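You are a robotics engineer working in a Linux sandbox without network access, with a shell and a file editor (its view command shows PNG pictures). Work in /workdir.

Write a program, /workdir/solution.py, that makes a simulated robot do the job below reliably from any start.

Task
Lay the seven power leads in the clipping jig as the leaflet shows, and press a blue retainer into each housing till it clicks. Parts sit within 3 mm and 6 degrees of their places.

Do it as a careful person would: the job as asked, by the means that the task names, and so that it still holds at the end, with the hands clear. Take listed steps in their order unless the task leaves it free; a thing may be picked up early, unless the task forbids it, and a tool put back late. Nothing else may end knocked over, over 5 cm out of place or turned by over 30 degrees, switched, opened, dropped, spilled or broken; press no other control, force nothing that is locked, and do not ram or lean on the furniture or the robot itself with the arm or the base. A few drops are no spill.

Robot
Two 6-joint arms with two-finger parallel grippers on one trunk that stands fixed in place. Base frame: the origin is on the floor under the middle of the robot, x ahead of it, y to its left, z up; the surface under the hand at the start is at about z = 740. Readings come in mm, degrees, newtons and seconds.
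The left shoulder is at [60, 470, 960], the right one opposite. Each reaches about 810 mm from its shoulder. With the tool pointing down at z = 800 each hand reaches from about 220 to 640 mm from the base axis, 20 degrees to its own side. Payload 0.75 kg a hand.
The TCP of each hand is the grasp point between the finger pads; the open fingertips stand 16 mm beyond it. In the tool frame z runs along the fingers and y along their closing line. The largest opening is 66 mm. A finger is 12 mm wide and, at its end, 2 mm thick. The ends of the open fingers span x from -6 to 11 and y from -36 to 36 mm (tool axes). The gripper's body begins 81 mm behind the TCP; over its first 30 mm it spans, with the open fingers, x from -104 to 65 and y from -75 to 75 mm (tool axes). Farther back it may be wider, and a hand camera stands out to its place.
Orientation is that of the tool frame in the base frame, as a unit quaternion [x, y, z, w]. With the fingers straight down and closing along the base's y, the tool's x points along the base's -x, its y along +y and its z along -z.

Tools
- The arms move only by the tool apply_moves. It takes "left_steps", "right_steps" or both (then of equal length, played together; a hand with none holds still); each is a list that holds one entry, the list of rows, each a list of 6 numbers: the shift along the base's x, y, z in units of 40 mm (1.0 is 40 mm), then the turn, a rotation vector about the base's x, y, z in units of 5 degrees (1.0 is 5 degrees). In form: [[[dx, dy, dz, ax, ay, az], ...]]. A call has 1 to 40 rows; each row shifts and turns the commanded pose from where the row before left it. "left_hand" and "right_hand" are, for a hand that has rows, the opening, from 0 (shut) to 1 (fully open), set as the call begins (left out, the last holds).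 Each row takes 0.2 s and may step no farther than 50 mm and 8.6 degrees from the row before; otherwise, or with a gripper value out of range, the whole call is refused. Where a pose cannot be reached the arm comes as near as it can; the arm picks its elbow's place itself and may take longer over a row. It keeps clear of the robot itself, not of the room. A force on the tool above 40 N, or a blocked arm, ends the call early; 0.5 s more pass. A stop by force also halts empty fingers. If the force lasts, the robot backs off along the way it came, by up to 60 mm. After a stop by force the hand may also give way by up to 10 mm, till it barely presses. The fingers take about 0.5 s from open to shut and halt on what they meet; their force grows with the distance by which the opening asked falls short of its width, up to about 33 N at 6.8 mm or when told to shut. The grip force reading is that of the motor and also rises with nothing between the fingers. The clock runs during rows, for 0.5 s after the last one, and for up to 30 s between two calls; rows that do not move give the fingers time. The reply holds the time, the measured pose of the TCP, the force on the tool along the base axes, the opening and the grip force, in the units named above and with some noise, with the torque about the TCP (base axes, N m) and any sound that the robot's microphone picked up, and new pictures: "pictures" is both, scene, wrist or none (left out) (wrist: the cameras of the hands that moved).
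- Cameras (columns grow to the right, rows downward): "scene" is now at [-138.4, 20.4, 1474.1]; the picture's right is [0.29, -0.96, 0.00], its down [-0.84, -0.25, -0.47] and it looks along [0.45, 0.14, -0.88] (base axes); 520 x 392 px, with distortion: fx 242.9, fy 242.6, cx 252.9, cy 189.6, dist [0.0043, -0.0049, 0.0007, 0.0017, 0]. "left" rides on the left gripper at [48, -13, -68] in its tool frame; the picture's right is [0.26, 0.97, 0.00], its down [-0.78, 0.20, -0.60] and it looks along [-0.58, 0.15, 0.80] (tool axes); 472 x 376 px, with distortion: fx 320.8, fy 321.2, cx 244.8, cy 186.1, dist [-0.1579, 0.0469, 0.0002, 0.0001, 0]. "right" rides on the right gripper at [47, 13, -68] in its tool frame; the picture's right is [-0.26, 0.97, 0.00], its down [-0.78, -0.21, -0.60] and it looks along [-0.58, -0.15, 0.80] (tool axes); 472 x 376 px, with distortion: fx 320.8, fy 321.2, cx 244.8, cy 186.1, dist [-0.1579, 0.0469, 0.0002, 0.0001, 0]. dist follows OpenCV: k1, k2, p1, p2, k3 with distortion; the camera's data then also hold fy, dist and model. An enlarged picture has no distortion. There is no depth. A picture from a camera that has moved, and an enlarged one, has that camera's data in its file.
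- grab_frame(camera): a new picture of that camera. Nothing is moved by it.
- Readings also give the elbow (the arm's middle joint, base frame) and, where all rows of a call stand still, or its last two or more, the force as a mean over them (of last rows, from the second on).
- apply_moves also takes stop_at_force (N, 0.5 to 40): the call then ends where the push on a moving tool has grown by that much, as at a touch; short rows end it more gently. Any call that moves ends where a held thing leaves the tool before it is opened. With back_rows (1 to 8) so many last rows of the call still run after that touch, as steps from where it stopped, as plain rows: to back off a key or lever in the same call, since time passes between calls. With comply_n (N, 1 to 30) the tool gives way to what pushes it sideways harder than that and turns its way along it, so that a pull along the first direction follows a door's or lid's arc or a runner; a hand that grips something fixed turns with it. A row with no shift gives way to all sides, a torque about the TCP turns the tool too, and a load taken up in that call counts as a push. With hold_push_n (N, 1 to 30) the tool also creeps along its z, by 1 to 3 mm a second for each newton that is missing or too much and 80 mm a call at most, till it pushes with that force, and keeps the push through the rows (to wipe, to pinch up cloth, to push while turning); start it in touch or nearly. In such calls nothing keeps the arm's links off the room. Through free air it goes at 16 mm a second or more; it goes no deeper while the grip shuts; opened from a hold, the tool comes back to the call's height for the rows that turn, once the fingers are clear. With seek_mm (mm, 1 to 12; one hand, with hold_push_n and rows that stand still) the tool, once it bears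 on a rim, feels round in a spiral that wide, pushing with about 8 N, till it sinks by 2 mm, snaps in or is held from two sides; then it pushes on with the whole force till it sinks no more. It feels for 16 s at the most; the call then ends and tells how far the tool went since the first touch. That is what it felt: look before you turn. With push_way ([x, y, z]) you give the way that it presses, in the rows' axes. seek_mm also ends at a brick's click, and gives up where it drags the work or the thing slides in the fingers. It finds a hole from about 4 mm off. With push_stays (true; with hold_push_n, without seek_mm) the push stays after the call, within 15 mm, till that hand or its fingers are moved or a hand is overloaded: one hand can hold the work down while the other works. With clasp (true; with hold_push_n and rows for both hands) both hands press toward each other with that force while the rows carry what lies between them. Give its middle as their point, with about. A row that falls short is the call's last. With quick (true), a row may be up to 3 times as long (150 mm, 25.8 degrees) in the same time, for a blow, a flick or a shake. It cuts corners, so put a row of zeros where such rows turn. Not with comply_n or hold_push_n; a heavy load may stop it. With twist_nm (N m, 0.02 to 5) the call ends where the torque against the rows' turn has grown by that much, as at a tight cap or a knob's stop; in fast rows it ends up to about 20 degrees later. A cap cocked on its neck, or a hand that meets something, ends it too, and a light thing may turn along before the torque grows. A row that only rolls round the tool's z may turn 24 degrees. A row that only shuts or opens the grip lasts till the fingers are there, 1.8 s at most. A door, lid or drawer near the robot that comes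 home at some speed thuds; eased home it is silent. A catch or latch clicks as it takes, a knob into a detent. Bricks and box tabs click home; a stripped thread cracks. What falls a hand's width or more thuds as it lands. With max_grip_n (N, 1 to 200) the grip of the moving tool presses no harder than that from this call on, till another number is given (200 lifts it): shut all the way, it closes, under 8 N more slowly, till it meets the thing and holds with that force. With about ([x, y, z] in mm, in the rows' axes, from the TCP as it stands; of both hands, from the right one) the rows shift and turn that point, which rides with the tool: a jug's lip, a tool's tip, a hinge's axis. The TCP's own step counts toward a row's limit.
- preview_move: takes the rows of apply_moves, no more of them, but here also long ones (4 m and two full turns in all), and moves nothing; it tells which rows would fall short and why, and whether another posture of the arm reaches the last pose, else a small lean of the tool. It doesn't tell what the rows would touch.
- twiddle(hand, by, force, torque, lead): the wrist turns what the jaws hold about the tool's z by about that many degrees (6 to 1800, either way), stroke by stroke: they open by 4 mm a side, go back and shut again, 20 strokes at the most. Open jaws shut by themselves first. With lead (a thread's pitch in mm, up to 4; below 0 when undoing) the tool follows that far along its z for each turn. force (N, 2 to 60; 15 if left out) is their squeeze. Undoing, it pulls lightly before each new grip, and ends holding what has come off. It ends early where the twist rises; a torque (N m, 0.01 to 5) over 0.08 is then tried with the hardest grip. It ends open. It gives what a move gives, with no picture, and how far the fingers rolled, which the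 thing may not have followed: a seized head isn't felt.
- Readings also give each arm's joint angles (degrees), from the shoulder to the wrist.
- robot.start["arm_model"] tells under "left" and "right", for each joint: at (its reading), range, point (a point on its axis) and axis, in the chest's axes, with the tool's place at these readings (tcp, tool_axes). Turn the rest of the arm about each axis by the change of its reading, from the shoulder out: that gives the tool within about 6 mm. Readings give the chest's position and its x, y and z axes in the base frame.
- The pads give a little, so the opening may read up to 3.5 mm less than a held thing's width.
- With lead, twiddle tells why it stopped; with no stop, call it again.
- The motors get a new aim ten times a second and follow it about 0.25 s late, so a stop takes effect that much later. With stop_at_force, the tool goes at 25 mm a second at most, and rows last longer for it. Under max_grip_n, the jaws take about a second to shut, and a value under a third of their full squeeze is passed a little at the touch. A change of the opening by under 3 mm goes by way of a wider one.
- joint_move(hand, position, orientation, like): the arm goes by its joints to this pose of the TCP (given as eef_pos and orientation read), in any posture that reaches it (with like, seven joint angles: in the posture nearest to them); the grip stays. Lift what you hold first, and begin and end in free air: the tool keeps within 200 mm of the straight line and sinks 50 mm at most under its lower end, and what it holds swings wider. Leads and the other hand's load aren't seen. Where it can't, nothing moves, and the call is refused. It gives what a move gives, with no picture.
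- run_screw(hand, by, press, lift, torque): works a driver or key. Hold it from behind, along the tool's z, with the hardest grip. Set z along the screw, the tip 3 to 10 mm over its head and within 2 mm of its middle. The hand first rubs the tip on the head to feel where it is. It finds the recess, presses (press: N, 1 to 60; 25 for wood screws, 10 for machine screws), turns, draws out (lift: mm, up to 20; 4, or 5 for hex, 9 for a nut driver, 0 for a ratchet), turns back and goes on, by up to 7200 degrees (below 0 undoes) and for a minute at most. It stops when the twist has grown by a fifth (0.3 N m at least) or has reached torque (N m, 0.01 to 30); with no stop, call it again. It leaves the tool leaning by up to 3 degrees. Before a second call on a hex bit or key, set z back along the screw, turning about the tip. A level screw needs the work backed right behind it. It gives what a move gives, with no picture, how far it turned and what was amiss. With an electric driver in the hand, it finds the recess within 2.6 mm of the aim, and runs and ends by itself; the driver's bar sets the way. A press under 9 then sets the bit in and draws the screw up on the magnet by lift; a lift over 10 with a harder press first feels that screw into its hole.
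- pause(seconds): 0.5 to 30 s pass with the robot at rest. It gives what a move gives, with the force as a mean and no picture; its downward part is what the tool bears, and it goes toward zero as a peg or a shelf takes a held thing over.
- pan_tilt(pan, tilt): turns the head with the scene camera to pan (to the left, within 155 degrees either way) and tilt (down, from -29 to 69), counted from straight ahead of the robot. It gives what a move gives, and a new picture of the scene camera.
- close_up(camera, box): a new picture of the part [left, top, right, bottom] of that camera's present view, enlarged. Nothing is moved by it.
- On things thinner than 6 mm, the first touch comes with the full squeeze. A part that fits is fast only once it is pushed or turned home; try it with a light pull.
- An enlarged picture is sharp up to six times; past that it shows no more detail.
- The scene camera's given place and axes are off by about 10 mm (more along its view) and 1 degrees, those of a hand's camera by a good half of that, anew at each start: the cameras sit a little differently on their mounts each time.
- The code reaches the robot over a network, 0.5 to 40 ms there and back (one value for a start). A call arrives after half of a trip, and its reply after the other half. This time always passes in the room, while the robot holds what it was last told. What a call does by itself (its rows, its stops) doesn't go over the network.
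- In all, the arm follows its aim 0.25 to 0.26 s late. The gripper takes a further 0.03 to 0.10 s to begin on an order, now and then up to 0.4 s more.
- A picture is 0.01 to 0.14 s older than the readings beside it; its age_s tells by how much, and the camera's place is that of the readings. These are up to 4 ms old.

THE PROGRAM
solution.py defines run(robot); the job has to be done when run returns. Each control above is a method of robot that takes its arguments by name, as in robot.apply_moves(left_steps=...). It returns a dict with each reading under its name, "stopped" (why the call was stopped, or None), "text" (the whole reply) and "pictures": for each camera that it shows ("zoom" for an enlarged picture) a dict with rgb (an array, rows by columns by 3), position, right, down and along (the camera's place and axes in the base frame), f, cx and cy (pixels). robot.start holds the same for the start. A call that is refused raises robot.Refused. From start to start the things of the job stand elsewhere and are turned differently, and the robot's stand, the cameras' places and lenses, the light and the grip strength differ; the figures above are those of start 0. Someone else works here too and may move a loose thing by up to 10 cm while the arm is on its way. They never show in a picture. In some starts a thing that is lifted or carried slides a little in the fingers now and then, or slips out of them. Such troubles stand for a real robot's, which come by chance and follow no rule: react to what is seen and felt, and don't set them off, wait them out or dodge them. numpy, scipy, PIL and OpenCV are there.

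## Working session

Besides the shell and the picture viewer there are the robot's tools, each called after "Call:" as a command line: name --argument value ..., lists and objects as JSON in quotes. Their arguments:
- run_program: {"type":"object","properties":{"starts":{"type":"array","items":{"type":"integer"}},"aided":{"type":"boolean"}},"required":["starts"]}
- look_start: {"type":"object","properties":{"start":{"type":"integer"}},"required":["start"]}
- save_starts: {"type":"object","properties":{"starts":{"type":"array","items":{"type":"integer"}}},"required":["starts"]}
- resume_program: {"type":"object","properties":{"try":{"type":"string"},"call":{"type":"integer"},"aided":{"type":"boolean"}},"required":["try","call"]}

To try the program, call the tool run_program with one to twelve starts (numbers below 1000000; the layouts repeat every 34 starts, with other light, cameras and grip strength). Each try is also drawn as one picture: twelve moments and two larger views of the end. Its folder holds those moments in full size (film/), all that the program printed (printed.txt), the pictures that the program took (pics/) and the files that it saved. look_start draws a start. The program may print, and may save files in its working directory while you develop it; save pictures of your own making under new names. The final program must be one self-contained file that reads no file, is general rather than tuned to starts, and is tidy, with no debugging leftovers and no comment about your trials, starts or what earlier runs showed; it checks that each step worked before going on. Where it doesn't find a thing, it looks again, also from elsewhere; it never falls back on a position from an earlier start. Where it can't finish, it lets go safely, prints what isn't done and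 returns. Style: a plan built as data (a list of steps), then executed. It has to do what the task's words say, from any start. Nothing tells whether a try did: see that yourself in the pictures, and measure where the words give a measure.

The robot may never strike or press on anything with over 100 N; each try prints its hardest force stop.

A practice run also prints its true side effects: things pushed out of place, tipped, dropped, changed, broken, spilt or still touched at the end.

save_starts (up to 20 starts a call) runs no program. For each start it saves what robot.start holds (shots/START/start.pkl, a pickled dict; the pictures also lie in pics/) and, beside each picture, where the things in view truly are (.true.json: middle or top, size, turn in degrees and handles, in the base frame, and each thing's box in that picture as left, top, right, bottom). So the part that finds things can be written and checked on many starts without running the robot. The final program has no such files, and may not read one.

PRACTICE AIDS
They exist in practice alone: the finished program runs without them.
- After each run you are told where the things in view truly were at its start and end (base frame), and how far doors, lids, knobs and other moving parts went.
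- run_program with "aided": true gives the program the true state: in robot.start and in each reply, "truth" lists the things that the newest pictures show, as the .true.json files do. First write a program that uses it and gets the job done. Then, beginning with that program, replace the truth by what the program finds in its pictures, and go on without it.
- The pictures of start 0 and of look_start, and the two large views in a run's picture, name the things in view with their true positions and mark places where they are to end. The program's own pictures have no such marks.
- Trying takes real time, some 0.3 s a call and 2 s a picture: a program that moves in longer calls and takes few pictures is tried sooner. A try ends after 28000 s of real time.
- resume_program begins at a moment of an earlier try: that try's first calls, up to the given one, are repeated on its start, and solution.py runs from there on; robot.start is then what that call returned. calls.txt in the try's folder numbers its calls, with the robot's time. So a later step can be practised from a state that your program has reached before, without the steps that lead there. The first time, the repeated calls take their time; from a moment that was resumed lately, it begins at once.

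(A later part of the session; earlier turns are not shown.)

```bash
cd /workdir/dev; cat src/3_*.py src/5_*.py
```

```text
# ---------------------------------------------------------------- finding loose things by colour and outline

class Overhead:
    """A picture redrawn on the plate's plane, a cell to the millimetre; rows run along x, columns along y."""

    def __init__(self, picture, x, y):
        self.corner = np.array([x[0], y[0]], float).round()
        self.eye = picture.pose[:3, 3]
        rows, columns = np.mgrid[:int(x[1] - x[0]), :int(y[1] - y[0])]
        points = np.stack([rows + self.corner[0], columns + self.corner[1], 0 * rows], -1)
        points = carry(inverse(picture.pose), points)
        self.rgb = cv2.remap(picture.soft, picture.pixels(points).astype(np.float32), None, cv2.INTER_LINEAR)
        self.seen = picture.shows(points.reshape(-1, 3), picture.screens[:2]).reshape(rows.shape)
        self.level = np.median(self.rgb.min(2)[self.seen]) if self.seen.any() else 255.0
        red, green, blue = self.rgb.transpose(2, 0, 1)
        yellow = green - blue - np.abs(red - green)
        self.wires = cv2.dilate(cv2.morphologyEx(yellow, cv2.MORPH_TOPHAT, disc(9)), disc(3))

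    def cells(self, points):
        """The row and column at which points appear."""
        along = points - self.eye
        return self.eye[:2] - along[..., :2] * self.eye[2] / np.minimum(along[..., 2:], -1) - self.corner

    def point(self, cell, height):
        """The point of the given height that appears in a cell."""
        return self.eye + (np.r_[cell + self.corner, 0] - self.eye) * (1 - height / self.eye[2])

    def white(self):
        level = np.maximum(cv2.medianBlur(self.rgb.min(2).astype(np.uint8), 91), self.level)
        return (self.rgb.min(2) - np.minimum(1.42 * level, (level + 255) / 2)) / (0.15 * level + 3)

    def blue(self):
        red, green, blue = self.rgb.transpose(2, 0, 1)
        return np.minimum((blue - red) / (blue + red + 30) - 0.15, 2 * (blue - green) / (blue + green + 30) - 0.13) / 0.05

    def outline_match(self, evidence, kind, pose, slack):
        """How well a kind's outline fits the evidence within the slack, and the pose moved to the best place."""
        whole, top = ([self.cells(carry(pose, np.maximum(part, (-np.inf, -np.inf, floor)))) for part in kind.shape.parts]
                      for floor in (0, kind.shaded))
        low = np.floor(np.vstack(whole).min(0)) - 4
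        size = (np.vstack(whole).max(0) + 5 - low).astype(int)
        if size.max() > 200:
            return 0.0, pose
        whole, top = (silhouette([part - low for part in parts], size) for parts in (whole, top))
        template = top + whole - cv2.dilate(whole, disc(7))
        window = cv2.warpAffine(evidence, np.float32([[1, 0, slack - low[1]], [0, 1, slack - low[0]]]),
                                (size[1] + 2 * slack, size[0] + 2 * slack), flags=cv2.INTER_NEAREST)
        scores = cv2.matchTemplate(window, template, cv2.TM_CCORR) / np.abs(template).sum()
        offset = np.array(np.unravel_index(scores.argmax(), scores.shape)) - slack
        middle = carry(pose, kind.shape.middle)
        return scores.max(), frame(place=self.point(self.cells(middle) + offset, middle[2]) - middle) @ pose

    def wire_match(self, pose):
        """How clearly a yellow wire leaves a housing of this pose, from 0 to 1."""
        lengths, bends = np.meshgrid(np.arange(4, 40, 3), np.linspace(-0.2, 0.2, 9))
        points = carry(pose, np.stack([-lengths, 4.5 + bends * lengths, 3 + 0 * lengths], -1))
        cells = self.cells(points)[..., ::-1].astype(np.float32)
        return (cv2.remap(self.wires, cells, None, cv2.INTER_LINEAR) / (0.3 * self.level + 15)).clip(0, 1).mean(1).max()


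def silhouette(parts, size):
    """The share of each cell that the hulls of some sets of points cover."""
    inside = np.zeros(size * 2, np.uint8)
    for part in parts:
        cv2.fillConvexPoly(inside, cv2.convexHull((part[:, ::-1] * 32 + 8).astype(np.int32)), 255, shift=4)
    return cv2.resize(inside, None, fx=0.5, fy=0.5, interpolation=cv2.INTER_AREA).astype(np.float32) / 255


def sightings(overhead, kind):
    """The poses of all the things of a kind that an overhead view shows, the clearest first."""
    evidence = (kind.colour(overhead).clip(-1, 1) * overhead.seen).astype(np.float32)
    solid = cv2.morphologyEx(evidence, cv2.MORPH_OPEN, disc(kind.thinnest)).clip(0)
    blobs = cv2.GaussianBlur(solid, (0, 0), 6) - cv2.GaussianBlur(solid, (0, 0), 20)
    peaks = np.argwhere((blobs == cv2.dilate(blobs, np.ones((25, 25)))) & (blobs > 0.25))

    def rated(pose, slack):
        score, pose = overhead.outline_match(evidence, kind, pose, slack)
        return score - (0.5 * (1 - overhead.wire_match(pose)) if kind.wired else 0), pose

    found = []
    for cell in sorted(peaks, key=lambda cell: -blobs[tuple(cell)])[:30]:
        middle = overhead.point(cell, kind.heights(*(cell + overhead.corner))[-1] + kind.shape.middle[2])
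        guesses = [rated(shift(*middle) @ turn("z", yaw) @ shift(*-kind.shape.middle), 10)
                   for yaw in range(-180, 180, 15)]
        _, pose = max(guesses, key=lambda guess: guess[0] + 0.03 * guess[1][0, 0])
        found.append(max((rated(kind.spun(pose, yaw), 3) for yaw in range(-10, 11, 2)), key=lambda guess: guess[0]))
    kept = []
    for score, pose in sorted(found, key=lambda guess: -guess[0]):
        x, y, _ = carry(pose, kind.shape.middle)
        is_jig = kind is CLIP and -30 < x < 20 and abs(y) < 150         # the rails and the bar are blue too
        if score > 0.55 and not is_jig and all(kind.apart(pose, other) > 17 for _, other in kept):
            kept.append((score, pose))
    return kept


@dataclass(eq=False)
class Kind:
    name: str
    shape: Shape
    colour: callable
    thinnest: int           # anything of its colour that is thinner than this is not part of it
    shaded: float           # up to this height, shade may hide its colour
    clear: float            # the score from which a sighting is beyond doubt
    wired: bool
    width: float            # between the faces that are gripped
    grip_x: float           # where the fingertips' front corners go
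    grip_z: float           # how low the fingertips go
    pitches: tuple          # the tool's forward leans that suit it, the best first
    leans: tuple            # the (roll, yaw, shortfall, rise) with which it may be let go at its place
    pivot: np.ndarray       # the point about which it leans
    zoom: float             # of the pictures in which it is measured
    seat: np.ndarray        # its last pose, in the frame of a housing in its nest

    def heights(self, x, y):
        """The heights at which it may lie there, the likeliest last."""
        return (ground(x, y),) if self.wired or ground(x, y) == 0 else (TABLE, REST)

    def place(self, nest):
        return nest_pose(nest) @ self.seat

    def locate(self, picture, expected, doubt, blurs=()):
        """Fits its shape near a pose of the jig's frame. Edges alone may mislead: a retainer also has to be blue."""
        found = fit(picture, self.shape, inverse(picture.pose) @ expected, doubt, blurs)
        if self is CLIP and not picture.is_blue(carry(found.pose, ((-4, -5, 4), (-4, 5, 4)))):
            found.support = 0.0
        return found

    def spun(self, pose, yaw, roll=0):
        return pose @ shift(*self.shape.middle) @ turn("z", yaw) @ turn("x", roll) @ shift(*-self.shape.middle)

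    def apart(self, first, second):
        return np.linalg.norm((carry(first, self.shape.middle) - carry(second, self.shape.middle))[:2])


LEAD = Kind("lead", HOUSING, Overhead.white, thinnest=5, shaded=15, clear=0.8, wired=True, width=22,
            grip_x=11.3, grip_z=10, pitches=(25, 30, 20, 35, 40, 45, 50, 10),
            leans=tuple((roll, min(roll / 3, 3), 0, 0.18 * roll + 4.5 * (roll >= 12)) for roll in range(0, 28, 3)),
            pivot=np.array([7, 0, 1]), zoom=2, seat=np.eye(4))
CLIP = Kind("retainer", RETAINER, Overhead.blue, thinnest=1, shaded=0, clear=0.65, wired=False, width=20,
            grip_x=-3.3, grip_z=1.2, pitches=(25, 20, 30, 35, 40, 45, 50, 10, 3, -4, 55),
            leans=((0, 0, 0, 0), (2, 2, 0, 0), (3, 4, 0, 0), (3, 6, 0, 0), (6, 6, 0, 0.2), (8, 6, 0, 0.3),
                   (8, 6, 5, 0.3), (8, 9, 5, 0.3), (8, 12, 5, 0.3)),
            pivot=PRONGS, zoom=3, seat=SEATED)


def stitch(tiles):
    """Joins enlarged pictures that one camera took from one place."""
    focal = tiles[0]["f"]
    boxes = np.array([(np.array([(0, 0), tile["rgb"].shape[1::-1]]) - (tile["cx"], tile["cy"])) * focal / tile["f"]
                      for tile in tiles])
    centre, size = -boxes.min((0, 1)), np.ptp(boxes, axis=(0, 1)).astype(int)
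    total = np.zeros((size[1], size[0], 4), np.float32)
    for tile, box in zip(tiles, boxes):
        warp = np.c_[np.eye(2) * focal / tile["f"], box[0] + centre]
        total += cv2.warpAffine(np.dstack([tile["rgb"], np.ones(tile["rgb"].shape[:2])]).astype(np.float32), warp, size)
    return Picture(dict(tiles[0], rgb=total[..., :3] / np.maximum(total[..., 3:], 1e-3), cx=centre[0], cy=centre[1]))


def camera_doubt(pose, shifts, turns):
    """The covariance of a pose in a camera's frame that comes of the doubt about the camera's own pose."""
    jacobian = slopes(lambda change: difference(pose, motion(change) @ pose), np.zeros(6))
    return jacobian @ spread(*[shifts] * 3, *[turns] * 3) @ jacobian.T


def spans_plate(picture, pose):
    """Whether the dark plate ends where a jig of this pose, in the camera's frame, has its sides."""
    across = np.array([116, 120, 124, 128, 132, 150, 154, 158, 162, 166])
    points = carry(pose, block(range(-160, -40, 10), np.r_[across, -across], (0,)))
    seen = picture.shows(points, picture.screens).reshape(-1, len(across)).all(1)
    if seen.sum() < 3:
        return False
    brightness = picture.colours(picture.pixels(points.reshape(-1, len(across), 3)[seen])).max(2)
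    return np.median(np.median(brightness[:, 5:], 1) / (np.median(brightness[:, :5], 1) + 1)) > 1.3


def locate_jig(picture):
    """From a scene picture in the base frame: the jig's pose in that frame and the camera's in the jig's."""
    stated, plate_height = picture.pose, TABLE_IN_BASE - TABLE
    picture.pose = shift(z=-plate_height) @ stated
    overhead = Overhead(picture, (200, 800), (-400, 550))
    brightness = overhead.rgb.max(2)
    dark = (overhead.seen & (brightness > 5) & (brightness < 0.7 * np.median(brightness[overhead.seen])))
    dark, size = dark.astype(np.float32), np.array([np.ptp(PLATE_Y), np.ptp(PLATE_X)], int)
    fill = 2 * cv2.boxFilter(dark, -1, size, normalize=False) - cv2.boxFilter(dark, -1, size + 40, normalize=False)
    x, y = np.unravel_index(fill.argmax(), fill.shape) + overhead.corner
    guess = shift(x - np.mean(PLATE_X), y, plate_height)
    prior, own = inverse(stated) @ guess, spread(25, 25, 1, 0.05, 0.05, 2)
    found = fit(picture, JIG, prior, spread(6, 6, 0, 0, 0, 2) + camera_doubt(prior, 8, 0.4), blurs=(15, 9, 5, 2))
    found = fit(picture, JIG, found.pose, own + camera_doubt(prior, 15, 1), reaches=(3, 2, 2))
    if found.support < 0.5:
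        raise Setback("the jig is not to be seen")
    change = own @ np.linalg.solve(own + camera_doubt(prior, 10, 0.8), difference(prior, found.pose))
    return guess @ motion(change), inverse(found.pose)


# ---------------------------------------------------------------- choosing a hand and a grip

RELAY_COST = 20                     # of putting a thing down on the way and taking it anew


@dataclass(eq=False)
class Thing:
    kind: Kind
    pose: np.ndarray
    doubts: int = 0                 # how much speaks against its being one


@dataclass
class Way:
    """How a hand takes a thing to a place."""
    cost: float
    hand: Hand
    grasp: np.ndarray               # the tool's pose in the thing's frame
    skew: np.ndarray                # the turn that the closing fingers give the thing, to gain reach
    end: np.ndarray                 # the thing's pose when it is let go
    relay: bool = False


def grasp_pose(kind, pitch):
    half_x, half_z = TIP_HALF_WIDTH * np.cos(np.radians(pitch)), TIP_HALF_WIDTH * np.sin(np.radians(pitch))
    x = kind.grip_x - half_x - max(0, 20 - pitch) / 12        # upright fingers overhang their tips
    return shift(x, 0, kind.grip_z + half_z) @ turn("y", -pitch) @ DOWN @ shift(z=-TIP)


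def grasps(kind):
    return [(rank + 6 * (pitch > 50), grasp_pose(kind, pitch)) for rank, pitch in enumerate(kind.pitches)]


def skews(kind):
    """The costs of the turns that the closing fingers may give a thing, and those turns."""
    pivot = shift(kind.grip_x - TIP_HALF_WIDTH, 0, kind.grip_z)
    return [(2 * abs(yaw) + 5 * abs(roll), pivot @ turn("z", yaw) @ turn("x", roll) @ inverse(pivot))
            for roll in ((0, -9, 9, -18, 18) if kind is LEAD else (0,)) for yaw in (0, -8, 8, -16, 16)]


def leaning(kind, place):
    """The costs and poses at which a part may be let go for a place. Leaning toward an arm gives that arm reach."""
    return [(2.5 * roll + 2 * yaw + 2 * shortfall, place @ shift(*kind.pivot + (-shortfall, 0, rise))
             @ turn("z", side * yaw) @ turn("x", side * roll) @ shift(*-kind.pivot))
            for (roll, yaw, shortfall, rise), side in product(kind.leans, (-1, 1))]


def easiest(hand, choices, grasp):
    """Of some (cost, pose) choices, the one that is easiest for a hand with this grasp."""
    best = (np.inf, choices[0][1])
    for cost, pose in choices:
        if cost < best[0]:
            best = min(best, (cost + hand.strain(pose @ grasp), pose), key=lambda choice: choice[0])
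    return best


def best_way(hands, kind, start, ends, relay=False):
    """The easiest way to take a thing from its start to one of the (cost, pose) ends."""
    starts, ways = [(cost, start @ skew) for cost, skew in skews(kind)], []
    for hand, (cost, grasp) in product(hands, grasps(kind)):
        (first, turned), (last, end) = easiest(hand, starts, grasp), easiest(hand, ends, grasp)
        cost += np.inf if hand.winds_up(turned @ grasp, end @ grasp) else first + last
        ways.append(Way(cost, hand, grasp, inverse(start) @ turned, end, relay))
    return min(ways, key=lambda way: way.cost)


def standoff(hand, pose, gap):
    """A pose that is drawn back from a grasp: along the fingers, or upward where there is no room behind them."""
    cramped = hand.strain(pose @ shift(z=-20)) > hand.strain(shift(z=20) @ pose) + 3
    return shift(z=0.8 * gap) @ pose if cramped else pose @ shift(z=-gap)


def viewpoint(hand, point, height, yaw, pitch):
    """A tool pose within reach, near the given yaw and pitch, from which the camera looks at a point."""
    for lean in leans_toward(hand, point, yaw, pitch):
        eye = carry(lean, hand.eye[:3, 3])
        sight = lean[:3, :3] @ (-0.4, 0, 0.92)
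        pose = shift(*point + sight * (height - carry(lean, (0, 0, TIP))[2] + eye[2]) / sight[2] - eye) @ lean
        if hand.stretch(pose) < 580:
            break
    return pose


def leans_toward(hand, point, yaw, pitch):
    """Tool orientations, from the given one to the one that reaches farthest toward a point."""
    toward = np.array(point) - carry(hand.base, shoulder(hand.side))
    bearing = np.degrees(np.arctan2(toward[1], toward[0]))
    return [turn("z", yaw + share * (bearing - yaw)) @ turn("y", -pitch - share * (50 - pitch)) @ DOWN
            for share in np.linspace(0, 1, 21)]
```

```bash
cd /workdir/dev; cat src/4_*.py
```

```text
# ---------------------------------------------------------------- the arms

SIDES = {"left": 1, "right": -1}
UPPER_ARM, FOREARM, WRIST_TO_TCP = np.array([60.0, 0, 300]), 300.0, 199.75
JOINT_AXES = (2, 1, 1, 0, 1, 0)
JOINT_RANGES = np.array([(-170, -99, 2, -155, -95, -155), (170, 70, 172, 155, 115, 155)])
STIFFNESS = np.array([1250, 5500, 5000, 1200, 2300, 200])       # N mm for each degree that a joint is off its aim
FULL_STRETCH = 604.0                # from shoulder to wrist
STRAIGHT_WRIST = np.array([0, 0, 0, 0, 60, 0])
CRUISE = 80                         # the fingertips' height for swings
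FLANGE = frame(np.array([[0, 0, 1], [0, 1, 0], [-1, 0, 0]]), (WRIST_TO_TCP, 0, 0))
DOWN = turn("y", 180)
DECK = np.array([176, 846])         # the front and the top of the robot's own deck, in the base frame
GRIPPER_BACK = np.array([(65, y, -86) for y in (-20, 20)] + [(31, y, -56) for y in (-50, 50)]
                        + [(33, 0, z) for z in range(-70, -230, -15)])


def shoulder(side):
    return np.array([60, 470 * SIDES[side], 960])


def reading_signs(side):
    return np.array([-1, 1, 1, -1, 1, -1]) if side == "left" else np.ones(6)


def links(side, angles):
    """The poses of the six links and of the tool in the base frame."""
    steps = (shift(*shoulder(side)) @ turn("z", angles[0]), turn("y", angles[1]),
             shift(*UPPER_ARM) @ turn("y", angles[2] - 90), shift(FOREARM) @ turn("x", angles[3]),
             turn("y", angles[4]), turn("x", angles[5]), FLANGE)
    poses = [steps[0]]
    for step in steps[1:]:
        poses.append(poses[-1] @ step)
    return poses


def joint_angles(side, pose, near):
    """The joint angles, with the wrist in the posture nearest to `near`, that come closest to a tool pose."""
    wrist = pose @ inverse(FLANGE)
    x, y, z = wrist[:3, 3] - shoulder(side)
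    upper, knee = np.linalg.norm(UPPER_ARM), np.arctan2(UPPER_ARM[0], UPPER_ARM[2])
    span = np.clip(np.linalg.norm((x, y, z)), 100, FULL_STRETCH)
    lift = np.arctan2(np.hypot(x, y), z) - np.arccos((upper ** 2 + span ** 2 - FOREARM ** 2) / (2 * upper * span))
    bend = np.pi - np.arccos((upper ** 2 + FOREARM ** 2 - span ** 2) / (2 * upper * FOREARM))
    arm = np.degrees([np.arctan2(y, x), lift - knee, bend + knee])
    rest = inverse(turn("z", arm[0]) @ turn("y", arm[1] + arm[2] - 90)) @ wrist
    hand = np.degrees([np.arctan2(rest[1, 0], -rest[2, 0]), np.arccos(rest[0, 0].clip(-1, 1)),
                       np.arctan2(rest[0, 1], rest[0, 2])])
    changes = [(option - near[3:] + 180) % 360 - 180 for option in (hand, hand * (1, -1, 1) + (180, 0, 180))]
    return np.r_[arm, near[3:] + min(changes, key=np.linalg.norm)]


def torques(side, angles, force, point):
    """The joint torques that a force causes at a point given in the tool's frame."""
    poses = links(side, angles)
    return np.array([np.cross(carry(poses[-1], point) - pose[:3, 3], force) @ pose[:3, axis]
                     for pose, axis in zip(poses, JOINT_AXES)])


def levers(side, angles):
    """The lever that the hand's weight has on each joint."""
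    return torques(side, angles, (0, 0, -1), (0, 0, 100 - WRIST_TO_TCP))


def slackness(side, angles):
    """How far each joint sags from its aim, and how far friction holds it back."""
    lever = levers(side, angles) / 100
    return (lever * (0, 0.245, 0.125, 0.7, 0.5, 0),
            lever * (0, 0.12, 0.06, 0, 0, 0) + (0.14, 0.26, 0.26, 0.1, 0.17, 0.15))


def stated_pose(side, reply):
    return frame(Rotation.from_quat(reply[side + "_orientation"]).as_matrix(), reply[side + "_eef_pos"])


def read_angles(side, reply):
    """The joint angles, refined by the tool's pose and the elbow's place, which are read more finely."""
    told, tool = np.delete(reply[side + "_joint angles"], 2) * reading_signs(side), stated_pose(side, reply)

    def misfit(angles):
        poses = links(side, angles)
        return np.r_[difference(tool, poses[-1]) / (0.08, 0.08, 0.08, 0.05, 0.05, 0.05), (angles - told) / 0.04,
                     (poses[2][:3, 3] - reply[side + "_elbow"]) / 0.08]

    return told - np.linalg.lstsq(slopes(misfit, told), misfit(told), rcond=None)[0]


def between(start, end, share):
    """Interpolates two tool poses, with the fingertips on a straight line."""
    start, end = start @ shift(z=TIP), end @ shift(z=TIP)
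    return start @ motion(difference(start, end) * share) @ shift(z=-TIP)


class Hand:
    """One arm. It learns, from what its camera sees, how its true pose departs from its readings."""

    # the jig's pose, the joints' zeros, the give of four joints under the hand's weight, the tool's seat
    FIRST_DOUBT = spread(14, 14, 2, 0.1, 0.1, 0.8, 1, 1, 1, 2.5, 2.5, 2.5, 0.4, 0.4, 1, 1, 3, 3, 3, 0.7, 0.7, 0.7)
    DRIFT = spread(0, 0, 0, 0, 0, 0, 0.03, 0.03, 0.04, 0.1, 0.1, 0.1, 0, 0, 0, 0, 0.15, 0.15, 0.15, 0, 0, 0)

    def __init__(self, robot, side):
        self.robot, self.side = robot, side
        self.errors, self.doubt = np.zeros(22), self.FIRST_DOUBT
        self.base = np.eye(4)       # the base frame in the jig's frame, as the scene camera saw it
        self.snapped = False        # whether the last sound of a retainer was that of snapping in
        self.note(robot.start)
        self.lens, self.last_seen = Picture(robot.start["pictures"][side]), self.angles
        self.aim = stated_pose(side, self.reply)        # the commanded pose, in the base frame
        self.bias = np.zeros(3)     # by how much the arm has lately been missing the poses that it was sent to
        self.eye = inverse(self.aim) @ self.lens.pose
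        self.parked = False
        self.load = None            # the kind of the thing that is held
        self.grip = None            # its pose in the tool's frame

    def note(self, reply):
        self.reply, self.angles = reply, read_angles(self.side, reply)
        self.opening = reply[self.side + "_gripper_width"]
        self.listen(reply)

    def listen(self, reply):
        heard = str(reply.get("heard", ""))
        if "snap" in heard or "pop" in heard:
            self.snapped = heard.rfind("snap") > heard.rfind("pop")

    # ---- true poses

    def forget(self):
        self.errors, self.doubt = np.zeros(22), self.FIRST_DOUBT

    def offsets(self, angles, errors):
        loads = (levers(self.side, angles)[1:5] - (450, 330, 0, 40)) / (200, 200, 60, 60)
        return errors[6:12] + np.r_[0, errors[12:16] * loads, 0]

    def pose_at(self, angles, errors):
        tool = links(self.side, angles + self.offsets(angles, errors))[-1]
        return motion(errors[:6]) @ self.base @ tool @ motion(errors[16:])

    @property
    def pose(self):
        return self.pose_at(self.angles, self.errors)

    @property
    def holding(self):
        return self.load is not None and self.load.width - 5 < self.opening < self.load.width + 3

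    def nominal(self, pose):
        return inverse(motion(self.errors[:6]) @ self.base) @ pose @ inverse(motion(self.errors[16:]))

    def angles_for(self, pose, near):
        offsets = self.offsets(near, self.errors)
        bent = joint_angles(self.side, self.nominal(pose), near + offsets)
        return bent - self.offsets(bent - offsets, self.errors)

    def stretch(self, pose):
        return np.linalg.norm(carry(self.nominal(pose), (0, 0, -WRIST_TO_TCP)) - shoulder(self.side))

    def strain(self, pose):
        """How awkward a tool pose is: far out, with the wrist in line or bent hard, near the deck, or impossible."""
        stretch, nominal = self.stretch(pose), self.nominal(pose)
        if stretch > FULL_STRETCH - 1:
            return np.inf
        angles = joint_angles(self.side, nominal, STRAIGHT_WRIST) - self.errors[6:12]
        lift, bend, spin = angles[1], abs(angles[4]), abs(angles[5])
        room = min((carry(tool, GRIPPER_BACK)[:, ::2] - DECK).max(1).min()
                   for tool in (nominal, links(self.side, angles)[-1]))
        if room < -4 or lift > JOINT_RANGES[1, 1]:
            return np.inf
        excesses = np.array([stretch - 580, 230 - stretch, lift - 64, 22 - bend, bend - 100, spin - 135, 6 - room])
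        return np.square(excesses.clip(0)) @ (0.025, 0.1, 1, 0.03, 0.2, 0.2, 0.5)

    def winds_up(self, start, end):
        """Whether the short way round between two tool poses leads across the last joint's stop."""
        first, last = (joint_angles(self.side, self.nominal(pose), STRAIGHT_WRIST) for pose in (start, end))
        return abs(heading(inverse(start @ DOWN) @ end @ DOWN)) > 30 and abs(first[5] - last[5]) > 170

    # ---- moving

    def trace(self, start, poses, pace):
        """Joint angles, one set for each row, along straight lines through the poses."""
        path, here = [start], self.pose_at(start, self.errors)
        for there in poses:
            change = difference(here @ shift(z=TIP), there @ shift(z=TIP))
            rows = np.ceil(max(np.linalg.norm(change[:3]) / pace, np.linalg.norm(change[3:]) / 4, 1))
            for share in np.arange(1, rows + 1) / rows:
                angles = self.angles_for(between(here, there, share), path[-1])
                count = int(np.abs(angles - path[-1]).max() // 8) + 1
                path += list(np.linspace(path[-1], angles, count + 1)[1:])
            here = there
        return path[1:]

    def aimed_angles(self):
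        return joint_angles(self.side, shift(*self.bias) @ self.aim, self.angles)

    def aim_for(self, angles):
        return shift(*-self.bias) @ links(self.side, angles)[-1]

    def move(self, *poses, pace=20, **options):
        """Goes through the poses, aiming past each joint's sag and friction, and eases into the last."""
        path = self.trace(self.angles, poses, pace)
        before = path[-2] if len(path) > 1 else self.angles
        if distance(links(self.side, before)[-1], links(self.side, path[-1])[-1]) > 4:
            path[-1:] = [before + share * (path[-1] - before) for share in (0.55, 0.85, 0.96, 1)]
        at, aims = self.angles, []
        sag, friction = slackness(self.side, at)
        ways = ((self.aimed_angles() + sag - at) / friction).clip(-1, 1)
        for angles in path:
            goes = np.abs(angles - at) > 0.04
            ways, at = np.where(goes, np.sign(angles - at), ways), np.where(goes, angles, at)
            sag, friction = slackness(self.side, at)
            aims.append(self.aim_for(at - sag + ways * friction))
        self.send(aims, **options)
        return path[-1]

    def send(self, aims, **options):
        """Commands poses of the base frame, in rows that are short enough."""
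        rows = []
        for start, end in zip([self.aim] + aims, aims):
            rotation = Rotation.from_matrix(end[:3, :3] @ start[:3, :3].T)
            row = np.r_[(end - start)[:3, 3] / 40, rotation.as_rotvec(degrees=True) / 5]
            count = int(max(np.linalg.norm(row[:3]), np.linalg.norm(row[3:]) / 1.6)) + 1
            rows += [(row / count).round(6).tolist()] * count
        self.aim, self.parked = aims[-1], False
        for first in range(0, len(rows), 40):
            self.note(self.robot.apply_moves(**{self.side + "_steps": [rows[first:first + 40]]}, **options))
            self.heed_stop()

    def heed_stop(self):
        reason = self.reply["stopped"] or next((key for key in self.reply if "out of reach" in key), None)
        if reason:
            self.bias = np.zeros(3)
            self.aim = self.aim_for(self.angles - slackness(self.side, self.angles)[0])
            raise Setback(f"the {self.side} hand was stopped: {reason}")

    def glide(self, *poses, pace=20, **options):
        """A move through free air, by which the arm's bias is learnt."""
        wanted = links(self.side, self.move(*poses, pace=pace, **options))[-1]
        miss = carry(links(self.side, self.angles)[-1] - wanted, (0, 0, TIP))
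        if np.abs(miss).max() > 8:
            raise Setback(f"something is in the {self.side} hand's way")
        self.bias = (self.bias + 0.55 * miss.clip(-3, 3)).clip(-4, 4)

    def settle(self, pose, tolerance, tries=4):
        """Corrects till the fingertips are within the tolerance, given along the jig's axes."""
        def miss():
            return np.abs(carry(self.pose - pose, (0, 0, TIP)))

        for _ in range(tries):
            if (miss() > tolerance).any():
                self.glide(pose, pace=4)
        if (miss() > np.array(tolerance) + 3).any():
            raise Setback(f"the {self.side} hand does not get to its place")

    def nudge(self, step):
        """Shifts the aim, along the jig's axes. It is precise while no joint turns back."""
        self.send([shift(*self.base[:3, :3].T @ step) @ self.aim])

    def lean(self, slack, force):
        """Pushes with a force, given in the jig's axes: each joint's aim departs from `slack` as far as that takes."""
        start = self.aimed_angles()
        end = slack + torques(self.side, self.angles, self.base[:3, :3].T @ force, (0, 0, TIP)) / STIFFNESS
        count = int(np.abs(end - start).max() // 0.5) + 1
        self.send([self.aim_for(angles) for angles in np.linspace(start, end, count + 1)[1:]])

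    def relax(self):
        """Aims at the middle of each joint's friction, so that the hand neither presses nor creeps."""
        self.send([self.aim_for(self.angles - slackness(self.side, self.angles)[0])])

    def swing(self, angles):
        """Goes by the joints; both ends have to be well above the table."""
        pose = links(self.side, angles)[-1]
        order = dict(hand=self.side, position=pose[:3, 3].tolist(),
                     orientation=Rotation.from_matrix(pose[:3, :3]).as_quat().tolist(),
                     like=np.insert(angles * reading_signs(self.side), 2, 0).tolist())
        for _ in range(4):
            with suppress(self.robot.Refused):
                self.note(self.robot.joint_move(**order))
                break
        else:
            raise Setback(f"the {self.side} arm finds no way")
        self.aim, self.bias, self.parked = pose, np.zeros(3), False
        self.heed_stop()

    def swing_to(self, *poses):
        """Swings to above the first pose, in a posture from which the joints can follow all the others."""
        height = carry(poses[0], (0, 0, TIP))[2]
        backward = poses[-2::-1] + (shift(z=max(0, CRUISE - height)) @ poses[0],)
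        paths = [np.array(self.trace(self.angles_for(poses[-1], np.array([0, 0, 0, roll, bend, spin])), backward, 30))
                 for roll, bend, spin in ((0, 60, 0), (0, -60, 0), (180, 60, 180), (-180, 60, -180))]
        excess = [max(0, (path - JOINT_RANGES[1])[:, 3:].max(), (JOINT_RANGES[0] - path)[:, 3:].max()) for path in paths]
        self.rise()
        self.swing(paths[np.argmin(excess)][-1])

    def rise(self):
        height = carry(self.pose, (0, 0, TIP))[2]
        if height < CRUISE - 10:
            self.move(shift(z=CRUISE - height) @ self.pose, pace=25)

    def park(self):
        if not self.parked:
            self.rise()
            self.swing(joint_angles(self.side, shift(330, 480 * SIDES[self.side], 930) @ DOWN, STRAIGHT_WRIST))
            self.parked = True

    def opened(self, opening):
        """The option of a move that sets the fingers."""
        return {self.side + "_hand": min(opening / FULL_OPENING, 1)}

    def fingers(self, opening, rows=2):
        parked = self.parked
        self.send([self.aim] * rows, **self.opened(opening))
        self.parked = parked

    # ---- seeing

    def look(self, others=(), at=None, zoom=1):
        """A picture from the hand's camera, enlarged round a point if one is given.

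        `others` are the (shape, pose) of the things that are known to be in view.
        """
        if at is None:
            reply = self.robot.grab_frame(camera=self.side)
        else:
            size = self.lens.size / zoom
            corner = (self.lens.pixels(carry(inverse(self.pose @ self.eye), at)) - size / 2).clip(0, self.lens.size - size)
            reply = self.robot.close_up(camera=self.side, box=np.r_[corner, corner + size].astype(int).tolist())
        self.listen(reply)
        picture = Picture(reply["pictures"][self.side if at is None else "zoom"])
        picture.pose, picture.grain = self.pose @ self.eye, (1 + zoom) / 2
        own = [(FINGERS[side], shift(y=side * self.opening / 2)) for side in (-1, 1)]
        own += [(self.load.shape, self.grip)] if self.load else []
        picture.screens = ([(shape, inverse(self.eye) @ pose) for shape, pose in own]
                           + [(shape, inverse(picture.pose) @ pose) for shape, pose in others])
        self.doubt = self.doubt + self.DRIFT * (0.2 + np.abs(self.angles - self.last_seen).sum() / 30)
        self.last_seen = self.angles
        return picture

    def observe(self, picture, shape, pose, own_doubt, least, blurs=(), first=False):
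        """Fits a shape expected at a pose and, if the picture bears it out, learns from it; tells whether it did.

        At a `first` look at the jig, one nest may be taken for the next; the plate's sides then decide.
        """
        def seen(errors):
            return inverse(self.pose_at(self.angles, errors) @ self.eye) @ pose

        prior = seen(self.errors)
        jacobian = slopes(lambda errors: difference(prior, seen(errors)), self.errors)
        doubt = jacobian @ self.doubt @ jacobian.T + own_doubt
        found = fit(picture, shape, prior, doubt, blurs)
        if first:
            fits = [found] + [fit(picture, shape, prior, doubt, blurs, start=found.pose @ shift(y=y))
                              for y in (-NEST_PITCH, NEST_PITCH)]
            found = max(fits, key=lambda candidate: candidate.support + spans_plate(picture, candidate.pose))
        if not found.holds(least) or first and not spans_plate(picture, found.pose):
            return False
        gain = self.doubt @ jacobian.T @ np.linalg.inv(doubt)
        change = gain @ found.change
        self.errors = self.errors + change
        self.doubt = self.doubt - gain @ (doubt - found.doubt) @ gain.T + spread(*0.08 * change)
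        picture.pose = self.pose @ self.eye
        return True

    def find_fingers(self):
        """Measures where the camera sits by the outline of the open fingers; tells how well that went."""
        picture, outline = self.look(), Outline(self.opening)
        picture.screens = []
        prior = inverse(self.eye)
        found = fit(picture, outline, prior, camera_doubt(prior, 6, 0.35), blurs=(15, 9, 5, 2))
        if found.support > 0.8:
            self.eye = inverse(found.pose)
        return found.support > 0.8


class Outline:
    """The outline of both fingers, which nothing hides."""

    def __init__(self, opening):
        self.edges = np.vstack([FINGERS[side].edges + (0, side * opening / 2, 0) for side in (-1, 1)])

    @staticmethod
    def hides(points, _eye):
        return np.zeros(len(points), bool)
```

```bash
cd /workdir/dev; sed -n 1,250p src/6_*.py
```

```text
# ---------------------------------------------------------------- the job

EMPTY, LAID, STARTED, CLIPPED = range(4)        # a nest's states; started: its retainer is in, but has not clicked
CARRY_HEIGHT = 28                   # of a carried thing's underside
LANE = -85                          # things are carried to their nests along this x, over the flat plate
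FIXED = spread(0.05, 0.05, 0.05, 0.02, 0.02, 0.02)
IN_A_NEST = spread(0.5, 0.4, 0.1, 0.2, 0.2, 1)
NEAR_A_NEST = spread(1.5, 1, 1.5, 4, 4, 2)
IN_A_HOUSING = spread(4, 0.4, 0.4, 1, 2, 2)
IN_THE_FINGERS = spread(2.5, 0.4, 2.5, 1.5, 8, 1.5)
ANYHOW = spread(3.5, 3.5, 1.5, 7, 7, 9)
LYING_FLAT = spread(1.5, 1.5, 1.5, 0.5, 0.5, 2)
CALIBRATION_VIEWS = (               # height, y, yaw, pitch, the blurs of the search, and whether it is a first look
    (190, 40, 0, 10, (15, 9, 5, 2), True), (100, 110, -15, 20, (9, 5, 2)),
    (90, 30, 20, 35, (5, 2)), (80, 80, 0, 30, (5, 2)))
SEARCH_TURNS = ([(0, 0), (0, 18), (0, -18), (180, 0)]         # yaw and roll
                + [(sign * yaw, 0) for yaw in (90, 30, 60, 120, 150) for sign in (1, -1)])
LOOKOUTS = ((-90, 0), (-220, 0), (-200, 220), (-30, 270), (-200, -220), (-30, -270), (100, 250), (100, -250))


def at_height(pose, height):
    return shift(z=height - pose[2, 3]) @ pose


def levelled(pose):
    return shift(*pose[:3, 3]) @ turn("z", heading(pose))


def along_sight(picture, pose, deviation):
    """The covariance of a pose that is in doubt along the camera's line of sight."""
    sight = np.r_[carry(inverse(pose), picture.pose[:3, 3]), 0, 0, 0]
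    return np.outer(sight, sight) * deviation ** 2 / (sight @ sight)


class Job:
    def __init__(self, robot):
        self.robot = robot
        self.hands = [Hand(robot, side) for side in SIDES]
        self.gazes = cycle(((3, 50), (-8, 54), (14, 46)))        # pans and tilts of the head
        self.asides = {side: cycle((0, 45, -45)) for side in SIDES}     # shifts of the views for calibration
        self.scene_pose = None
        self.states = dict.fromkeys(NESTS, EMPTY)
        self.loose = None           # the things that lie about; None while a survey is due
        self.taken = []             # the things as they lay when they were picked up
        self.misses = []            # where a thing was expected and not found

    def furniture(self):
        """The shapes and poses of the parts in the jig."""
        return ([(HOUSING, nest_pose(nest)) for nest in NESTS if self.states[nest] >= LAID]
                + [(RETAINER, nest_pose(nest) @ SEATED) for nest in NESTS if self.states[nest] >= STARTED])

    def make_way(self, hand):
        for other in self.hands:
            if other is not hand:
                other.park()

    def nearer_hand(self, point):
        return min(self.hands, key=lambda hand: np.linalg.norm(carry(hand.base, shoulder(hand.side)) - point))

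    # ---- finding things

    def survey(self):
        """Finds the jig and the loose things with the head's camera."""
        self.make_way(None)
        if self.scene_pose is None:
            pan, down = next(self.gazes)
            self.robot.pan_tilt(pan=pan, tilt=down)
        wide = Picture(self.robot.grab_frame(camera="scene")["pictures"]["scene"])
        middle = np.rint(wide.pixels(carry(inverse(wide.pose), (450, 70, TABLE_IN_BASE)))).astype(int).tolist()
        corners = product(range(middle[0] - 165, middle[0] + 150, 108), (middle[1] - 81, middle[1]))
        picture = stitch([self.robot.close_up(camera="scene", box=[u, v, u + 112, v + 84])["pictures"]["zoom"]
                          for u, v in corners])
        if self.scene_pose is None:
            jig, self.scene_pose = locate_jig(picture)
            for hand in self.hands:
                hand.base = inverse(jig)
        picture.pose, self.loose = self.scene_pose, []
        self.take_stock(Overhead(picture, (-380, 270), (-450, 450)))

    def scan(self, kind):
        """Looks for a thing that the head's camera does not show, with the hands' cameras."""
        for x, y in LOOKOUTS:
            if not self.stock(kind):
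                hand = self.nearer_hand((x, y, 0))
                self.make_way(hand)
                hand.swing_to(viewpoint(hand, (x, y, 0), 170, 0, 0))
                hand.fingers(FULL_OPENING)
                self.take_stock(Overhead(hand.look(), (x - 140, x + 140), (y - 180, y + 180)))

    def take_stock(self, overhead):
        for kind in (LEAD, CLIP):
            known = [pose for shape, pose in self.furniture() if shape is kind.shape] + [t.pose for t in self.stock(kind)]
            for score, pose in sightings(overhead, kind):
                misses = sum(miss.kind is kind and kind.apart(pose, miss.pose) < 12 for miss in self.misses)
                if (misses < 3 or score >= kind.clear) and all(kind.apart(pose, other) > 17 for other in known):
                    self.loose.append(Thing(kind, pose, misses + 2 * (score < kind.clear)))

    def stock(self, kind):
        if self.loose is None:
            self.survey()
        return [thing for thing in self.loose if thing.kind is kind]

    def strays(self, kind, nest):
        """The loose things that lie at or on their place in a nest."""
        return [thing for thing in self.stock(kind) if kind.apart(thing.pose, kind.place(nest)) < 26]

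    def calibrate(self, side):
        """Learns where a hand and its camera truly are, from the fingers and from views of the jig."""
        hand, sign, aside = self.hands[list(SIDES).index(side)], SIDES[side], next(self.asides[side])
        self.make_way(None)
        hand.forget()
        if aside:
            hand.swing_to(viewpoint(hand, (-100, sign * 280 + aside, 0), 190, 0, 0))
        hand.fingers(FULL_OPENING)
        if not hand.find_fingers():
            raise Setback(f"the {side} hand's camera does not show its fingers")
        for height, y, yaw, pitch, *hints in CALIBRATION_VIEWS:
            hand.swing_to(viewpoint(hand, (-30, sign * y + aside, 0), height, yaw * sign, pitch))
            hand.fingers(FULL_OPENING, rows=1)
            if not hand.observe(hand.look(), JIG, np.eye(4), FIXED, 0.68, *hints):
                raise Setback(f"the {side} hand's camera does not show the jig")

    def spot(self, hand, thing):
        """Finds a thing that lies near its expected place with the hand's camera, turned however it may be."""
        kind, picture = thing.kind, hand.look(self.furniture())
        x, y, _ = carry(thing.pose, kind.shape.middle)
        guesses = [pose for _, pose in sightings(Overhead(picture, (x - 70, x + 70), (y - 70, y + 70)), kind)
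                   if kind.apart(pose, thing.pose) < 25] + [thing.pose]
        fits = []
        for yaw, roll in SEARCH_TURNS:
            for pose in (shift(z=abs(roll) / 6) @ kind.spun(guess, yaw, roll) for guess in guesses):
                fits.append(kind.locate(picture, pose, ANYHOW + along_sight(picture, pose, 6), (9, 5, 2)))
            best = max(fits, key=lambda found: found.merit)
            if best.merit > 0.7:
                break
        self.measure(hand, thing, picture.pose @ best.pose)

    def measure(self, hand, thing, expected):
        """Sets a thing's pose by an enlarged picture; it is taken to lie flat unless the picture speaks against it."""
        kind = thing.kind
        picture = hand.look(self.furniture(), carry(expected, kind.shape.middle), kind.zoom)
        depth = along_sight(picture, expected, 3)
        found = kind.locate(picture, expected, ANYHOW / 4 + depth, (5, 2))
        flat = kind.locate(picture, levelled(picture.pose @ found.pose), LYING_FLAT + depth)
        if flat.support > found.support - 0.06:
            found = flat
        if not found.holds(0.73):
            self.misses.append(thing)
            raise Setback(f"the {kind.name} is not where it was seen")
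        thing.pose = picture.pose @ found.pose

    # ---- choosing what to fetch, and how

    def choose(self, kind, nest):
        """The thing to fetch for a nest, such that the others that still need one are well served too."""
        self.scan(kind)
        things = self.strays(kind, nest) or self.stock(kind)
        if not things:
            raise Setback(f"no loose {kind.name} is to be seen")
        things, costs = [thing for thing in things if thing.doubts == min(other.doubts for other in things)], []
        for n in [nest] + [n for n in NESTS if n != nest and self.states[n] <= self.states[nest]]:
            ends = leaning(kind, kind.place(n))
            limit = best_way(self.hands, kind, ends[0][1] @ shift(-60), ends).cost + RELAY_COST
            costs.append([min(best_way(self.hands, kind, thing.pose, ends).cost, limit, 500)
                          + (distance(thing.pose, nest_pose(n)) / 120) ** 2 - 1000 * (n == nest)
                          - 100 * (thing in self.strays(kind, n)) for thing in things])
        return things[linear_sum_assignment(costs)[1][0]]

    def free_spots(self, thing):
        """Poses at which a thing may be put down for a while."""
        kind, others = thing.kind, [other for other in self.loose if other is not thing]
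        vacated = [at_height(levelled(gone.pose), TABLE) for gone in self.taken
                   if gone.kind is LEAD and ground(*gone.pose[:2, 3]) == TABLE]
        if kind is LEAD:
            spots = vacated + [shift(LANE, y) for y in range(-120, 121, 10)
                               if all(abs(y - n * NEST_PITCH) > 35 for n in NESTS if self.states[n] >= LAID)]
        else:
            spots = [shift(*pose[:3, 3]) @ turn("z", yaw) for pose in vacated for yaw in range(-60, 61, 30)]
        return [spot for spot in spots if all(kind.apart(spot, other.pose) > 50 for other in others)]

    def plan_way(self, thing, ends):
        """The easiest way to one of the ends, or the first leg of a relay where that is easier."""
        way = best_way(self.hands, thing.kind, thing.pose, ends)
        if way.cost > RELAY_COST:
            stops = []
            for spot in self.free_spots(thing):
                onward = best_way(self.hands, thing.kind, spot, ends).cost + RELAY_COST + abs(heading(spot)) / 20
                stops += [(onward + cost, pose) for cost, pose in (leaning(LEAD, spot) if thing.kind is LEAD else [(0, spot)])]
            if stops:
                stops.sort(key=lambda stop: stop[0])
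                way = min(way, best_way(self.hands, thing.kind, thing.pose, stops, relay=True), key=lambda way: way.cost)
        if way.cost == np.inf:
            self.misses.append(thing)
            raise Setback(f"no hand can take that {thing.kind.name} to its place")
        return way

    # ---- handling things

    def fetch(self, kind, nest):
        """Brings a thing to the lane before a nest; tells the way by which it is to go on."""
        thing = self.choose(kind, nest)
        for _ in range(6):
            way = self.plan_way(thing, leaning(kind, kind.place(nest)))
            if self.approach(thing, way):
                self.pick(thing, way)
                way.hand.glide(*(pose @ inverse(way.hand.grip) for pose in self.route(thing.pose, way)))
                if not way.relay:
                    return way
                self.put_down(way.hand, way.end)
                thing = Thing(kind, at_height(levelled(way.end), ground(*way.end[:2, 3])))
                self.loose.append(thing)
        raise Setback(f"no {kind.name} could be brought to the jig")

    @staticmethod
    def route(start, way):
        """The poses through which a thing is carried."""
        start, end = at_height(start, CARRY_HEIGHT), at_height(way.end, CARRY_HEIGHT)
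        return [start, shift(min(0, LANE - start[0, 3])) @ start, end if way.relay else shift(LANE - end[0, 3]) @ end]

    def approach(self, thing, way):
        """Brings the open hand before a thing and looks at it; tells whether the way still suits it."""
        hand, expected = way.hand, thing.pose @ way.skew
        self.make_way(hand)
        view = standoff(hand, expected @ way.grasp, 45)
        hand.swing_to(view, *(pose @ way.grasp for pose in self.route(expected, way) + [way.end]))
        hand.glide(view, **hand.opened(53))
        self.spot(hand, thing)
        return (hand.strain(thing.pose @ way.skew @ way.grasp) < hand.strain(expected @ way.grasp) + 10
                and np.linalg.norm(difference(expected, thing.pose @ way.skew)[3:]) < 25)

    def pick(self, thing, way):
        hand, kind = way.hand, thing.kind

        def grasp():
            pose = thing.pose @ way.skew @ way.grasp
            tips = carry(pose, block((-TIP_HALF_WIDTH, TIP_HALF_WIDTH), (-16, 16), (TIP,)))
            floor = carry(thing.pose, np.vstack(kind.shape.parts))[:, 2].min()
            return shift(z=max(0, floor + 1 - tips[:, 2].min())) @ pose

        hand.glide(standoff(hand, grasp(), 15), pace=10, **hand.opened(kind.width + 10))
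        self.measure(hand, thing, thing.pose)
        hand.glide(shift(z=0.5) @ grasp(), pace=5)
        hand.settle(grasp(), (1.2, 1.5, 1.2))
        thing.pose = thing.pose @ way.skew
        hand.load, hand.grip = kind, inverse(hand.pose) @ thing.pose
        self.loose.remove(thing)
        self.taken.append(thing)
        hand.fingers(0, rows=4)
```

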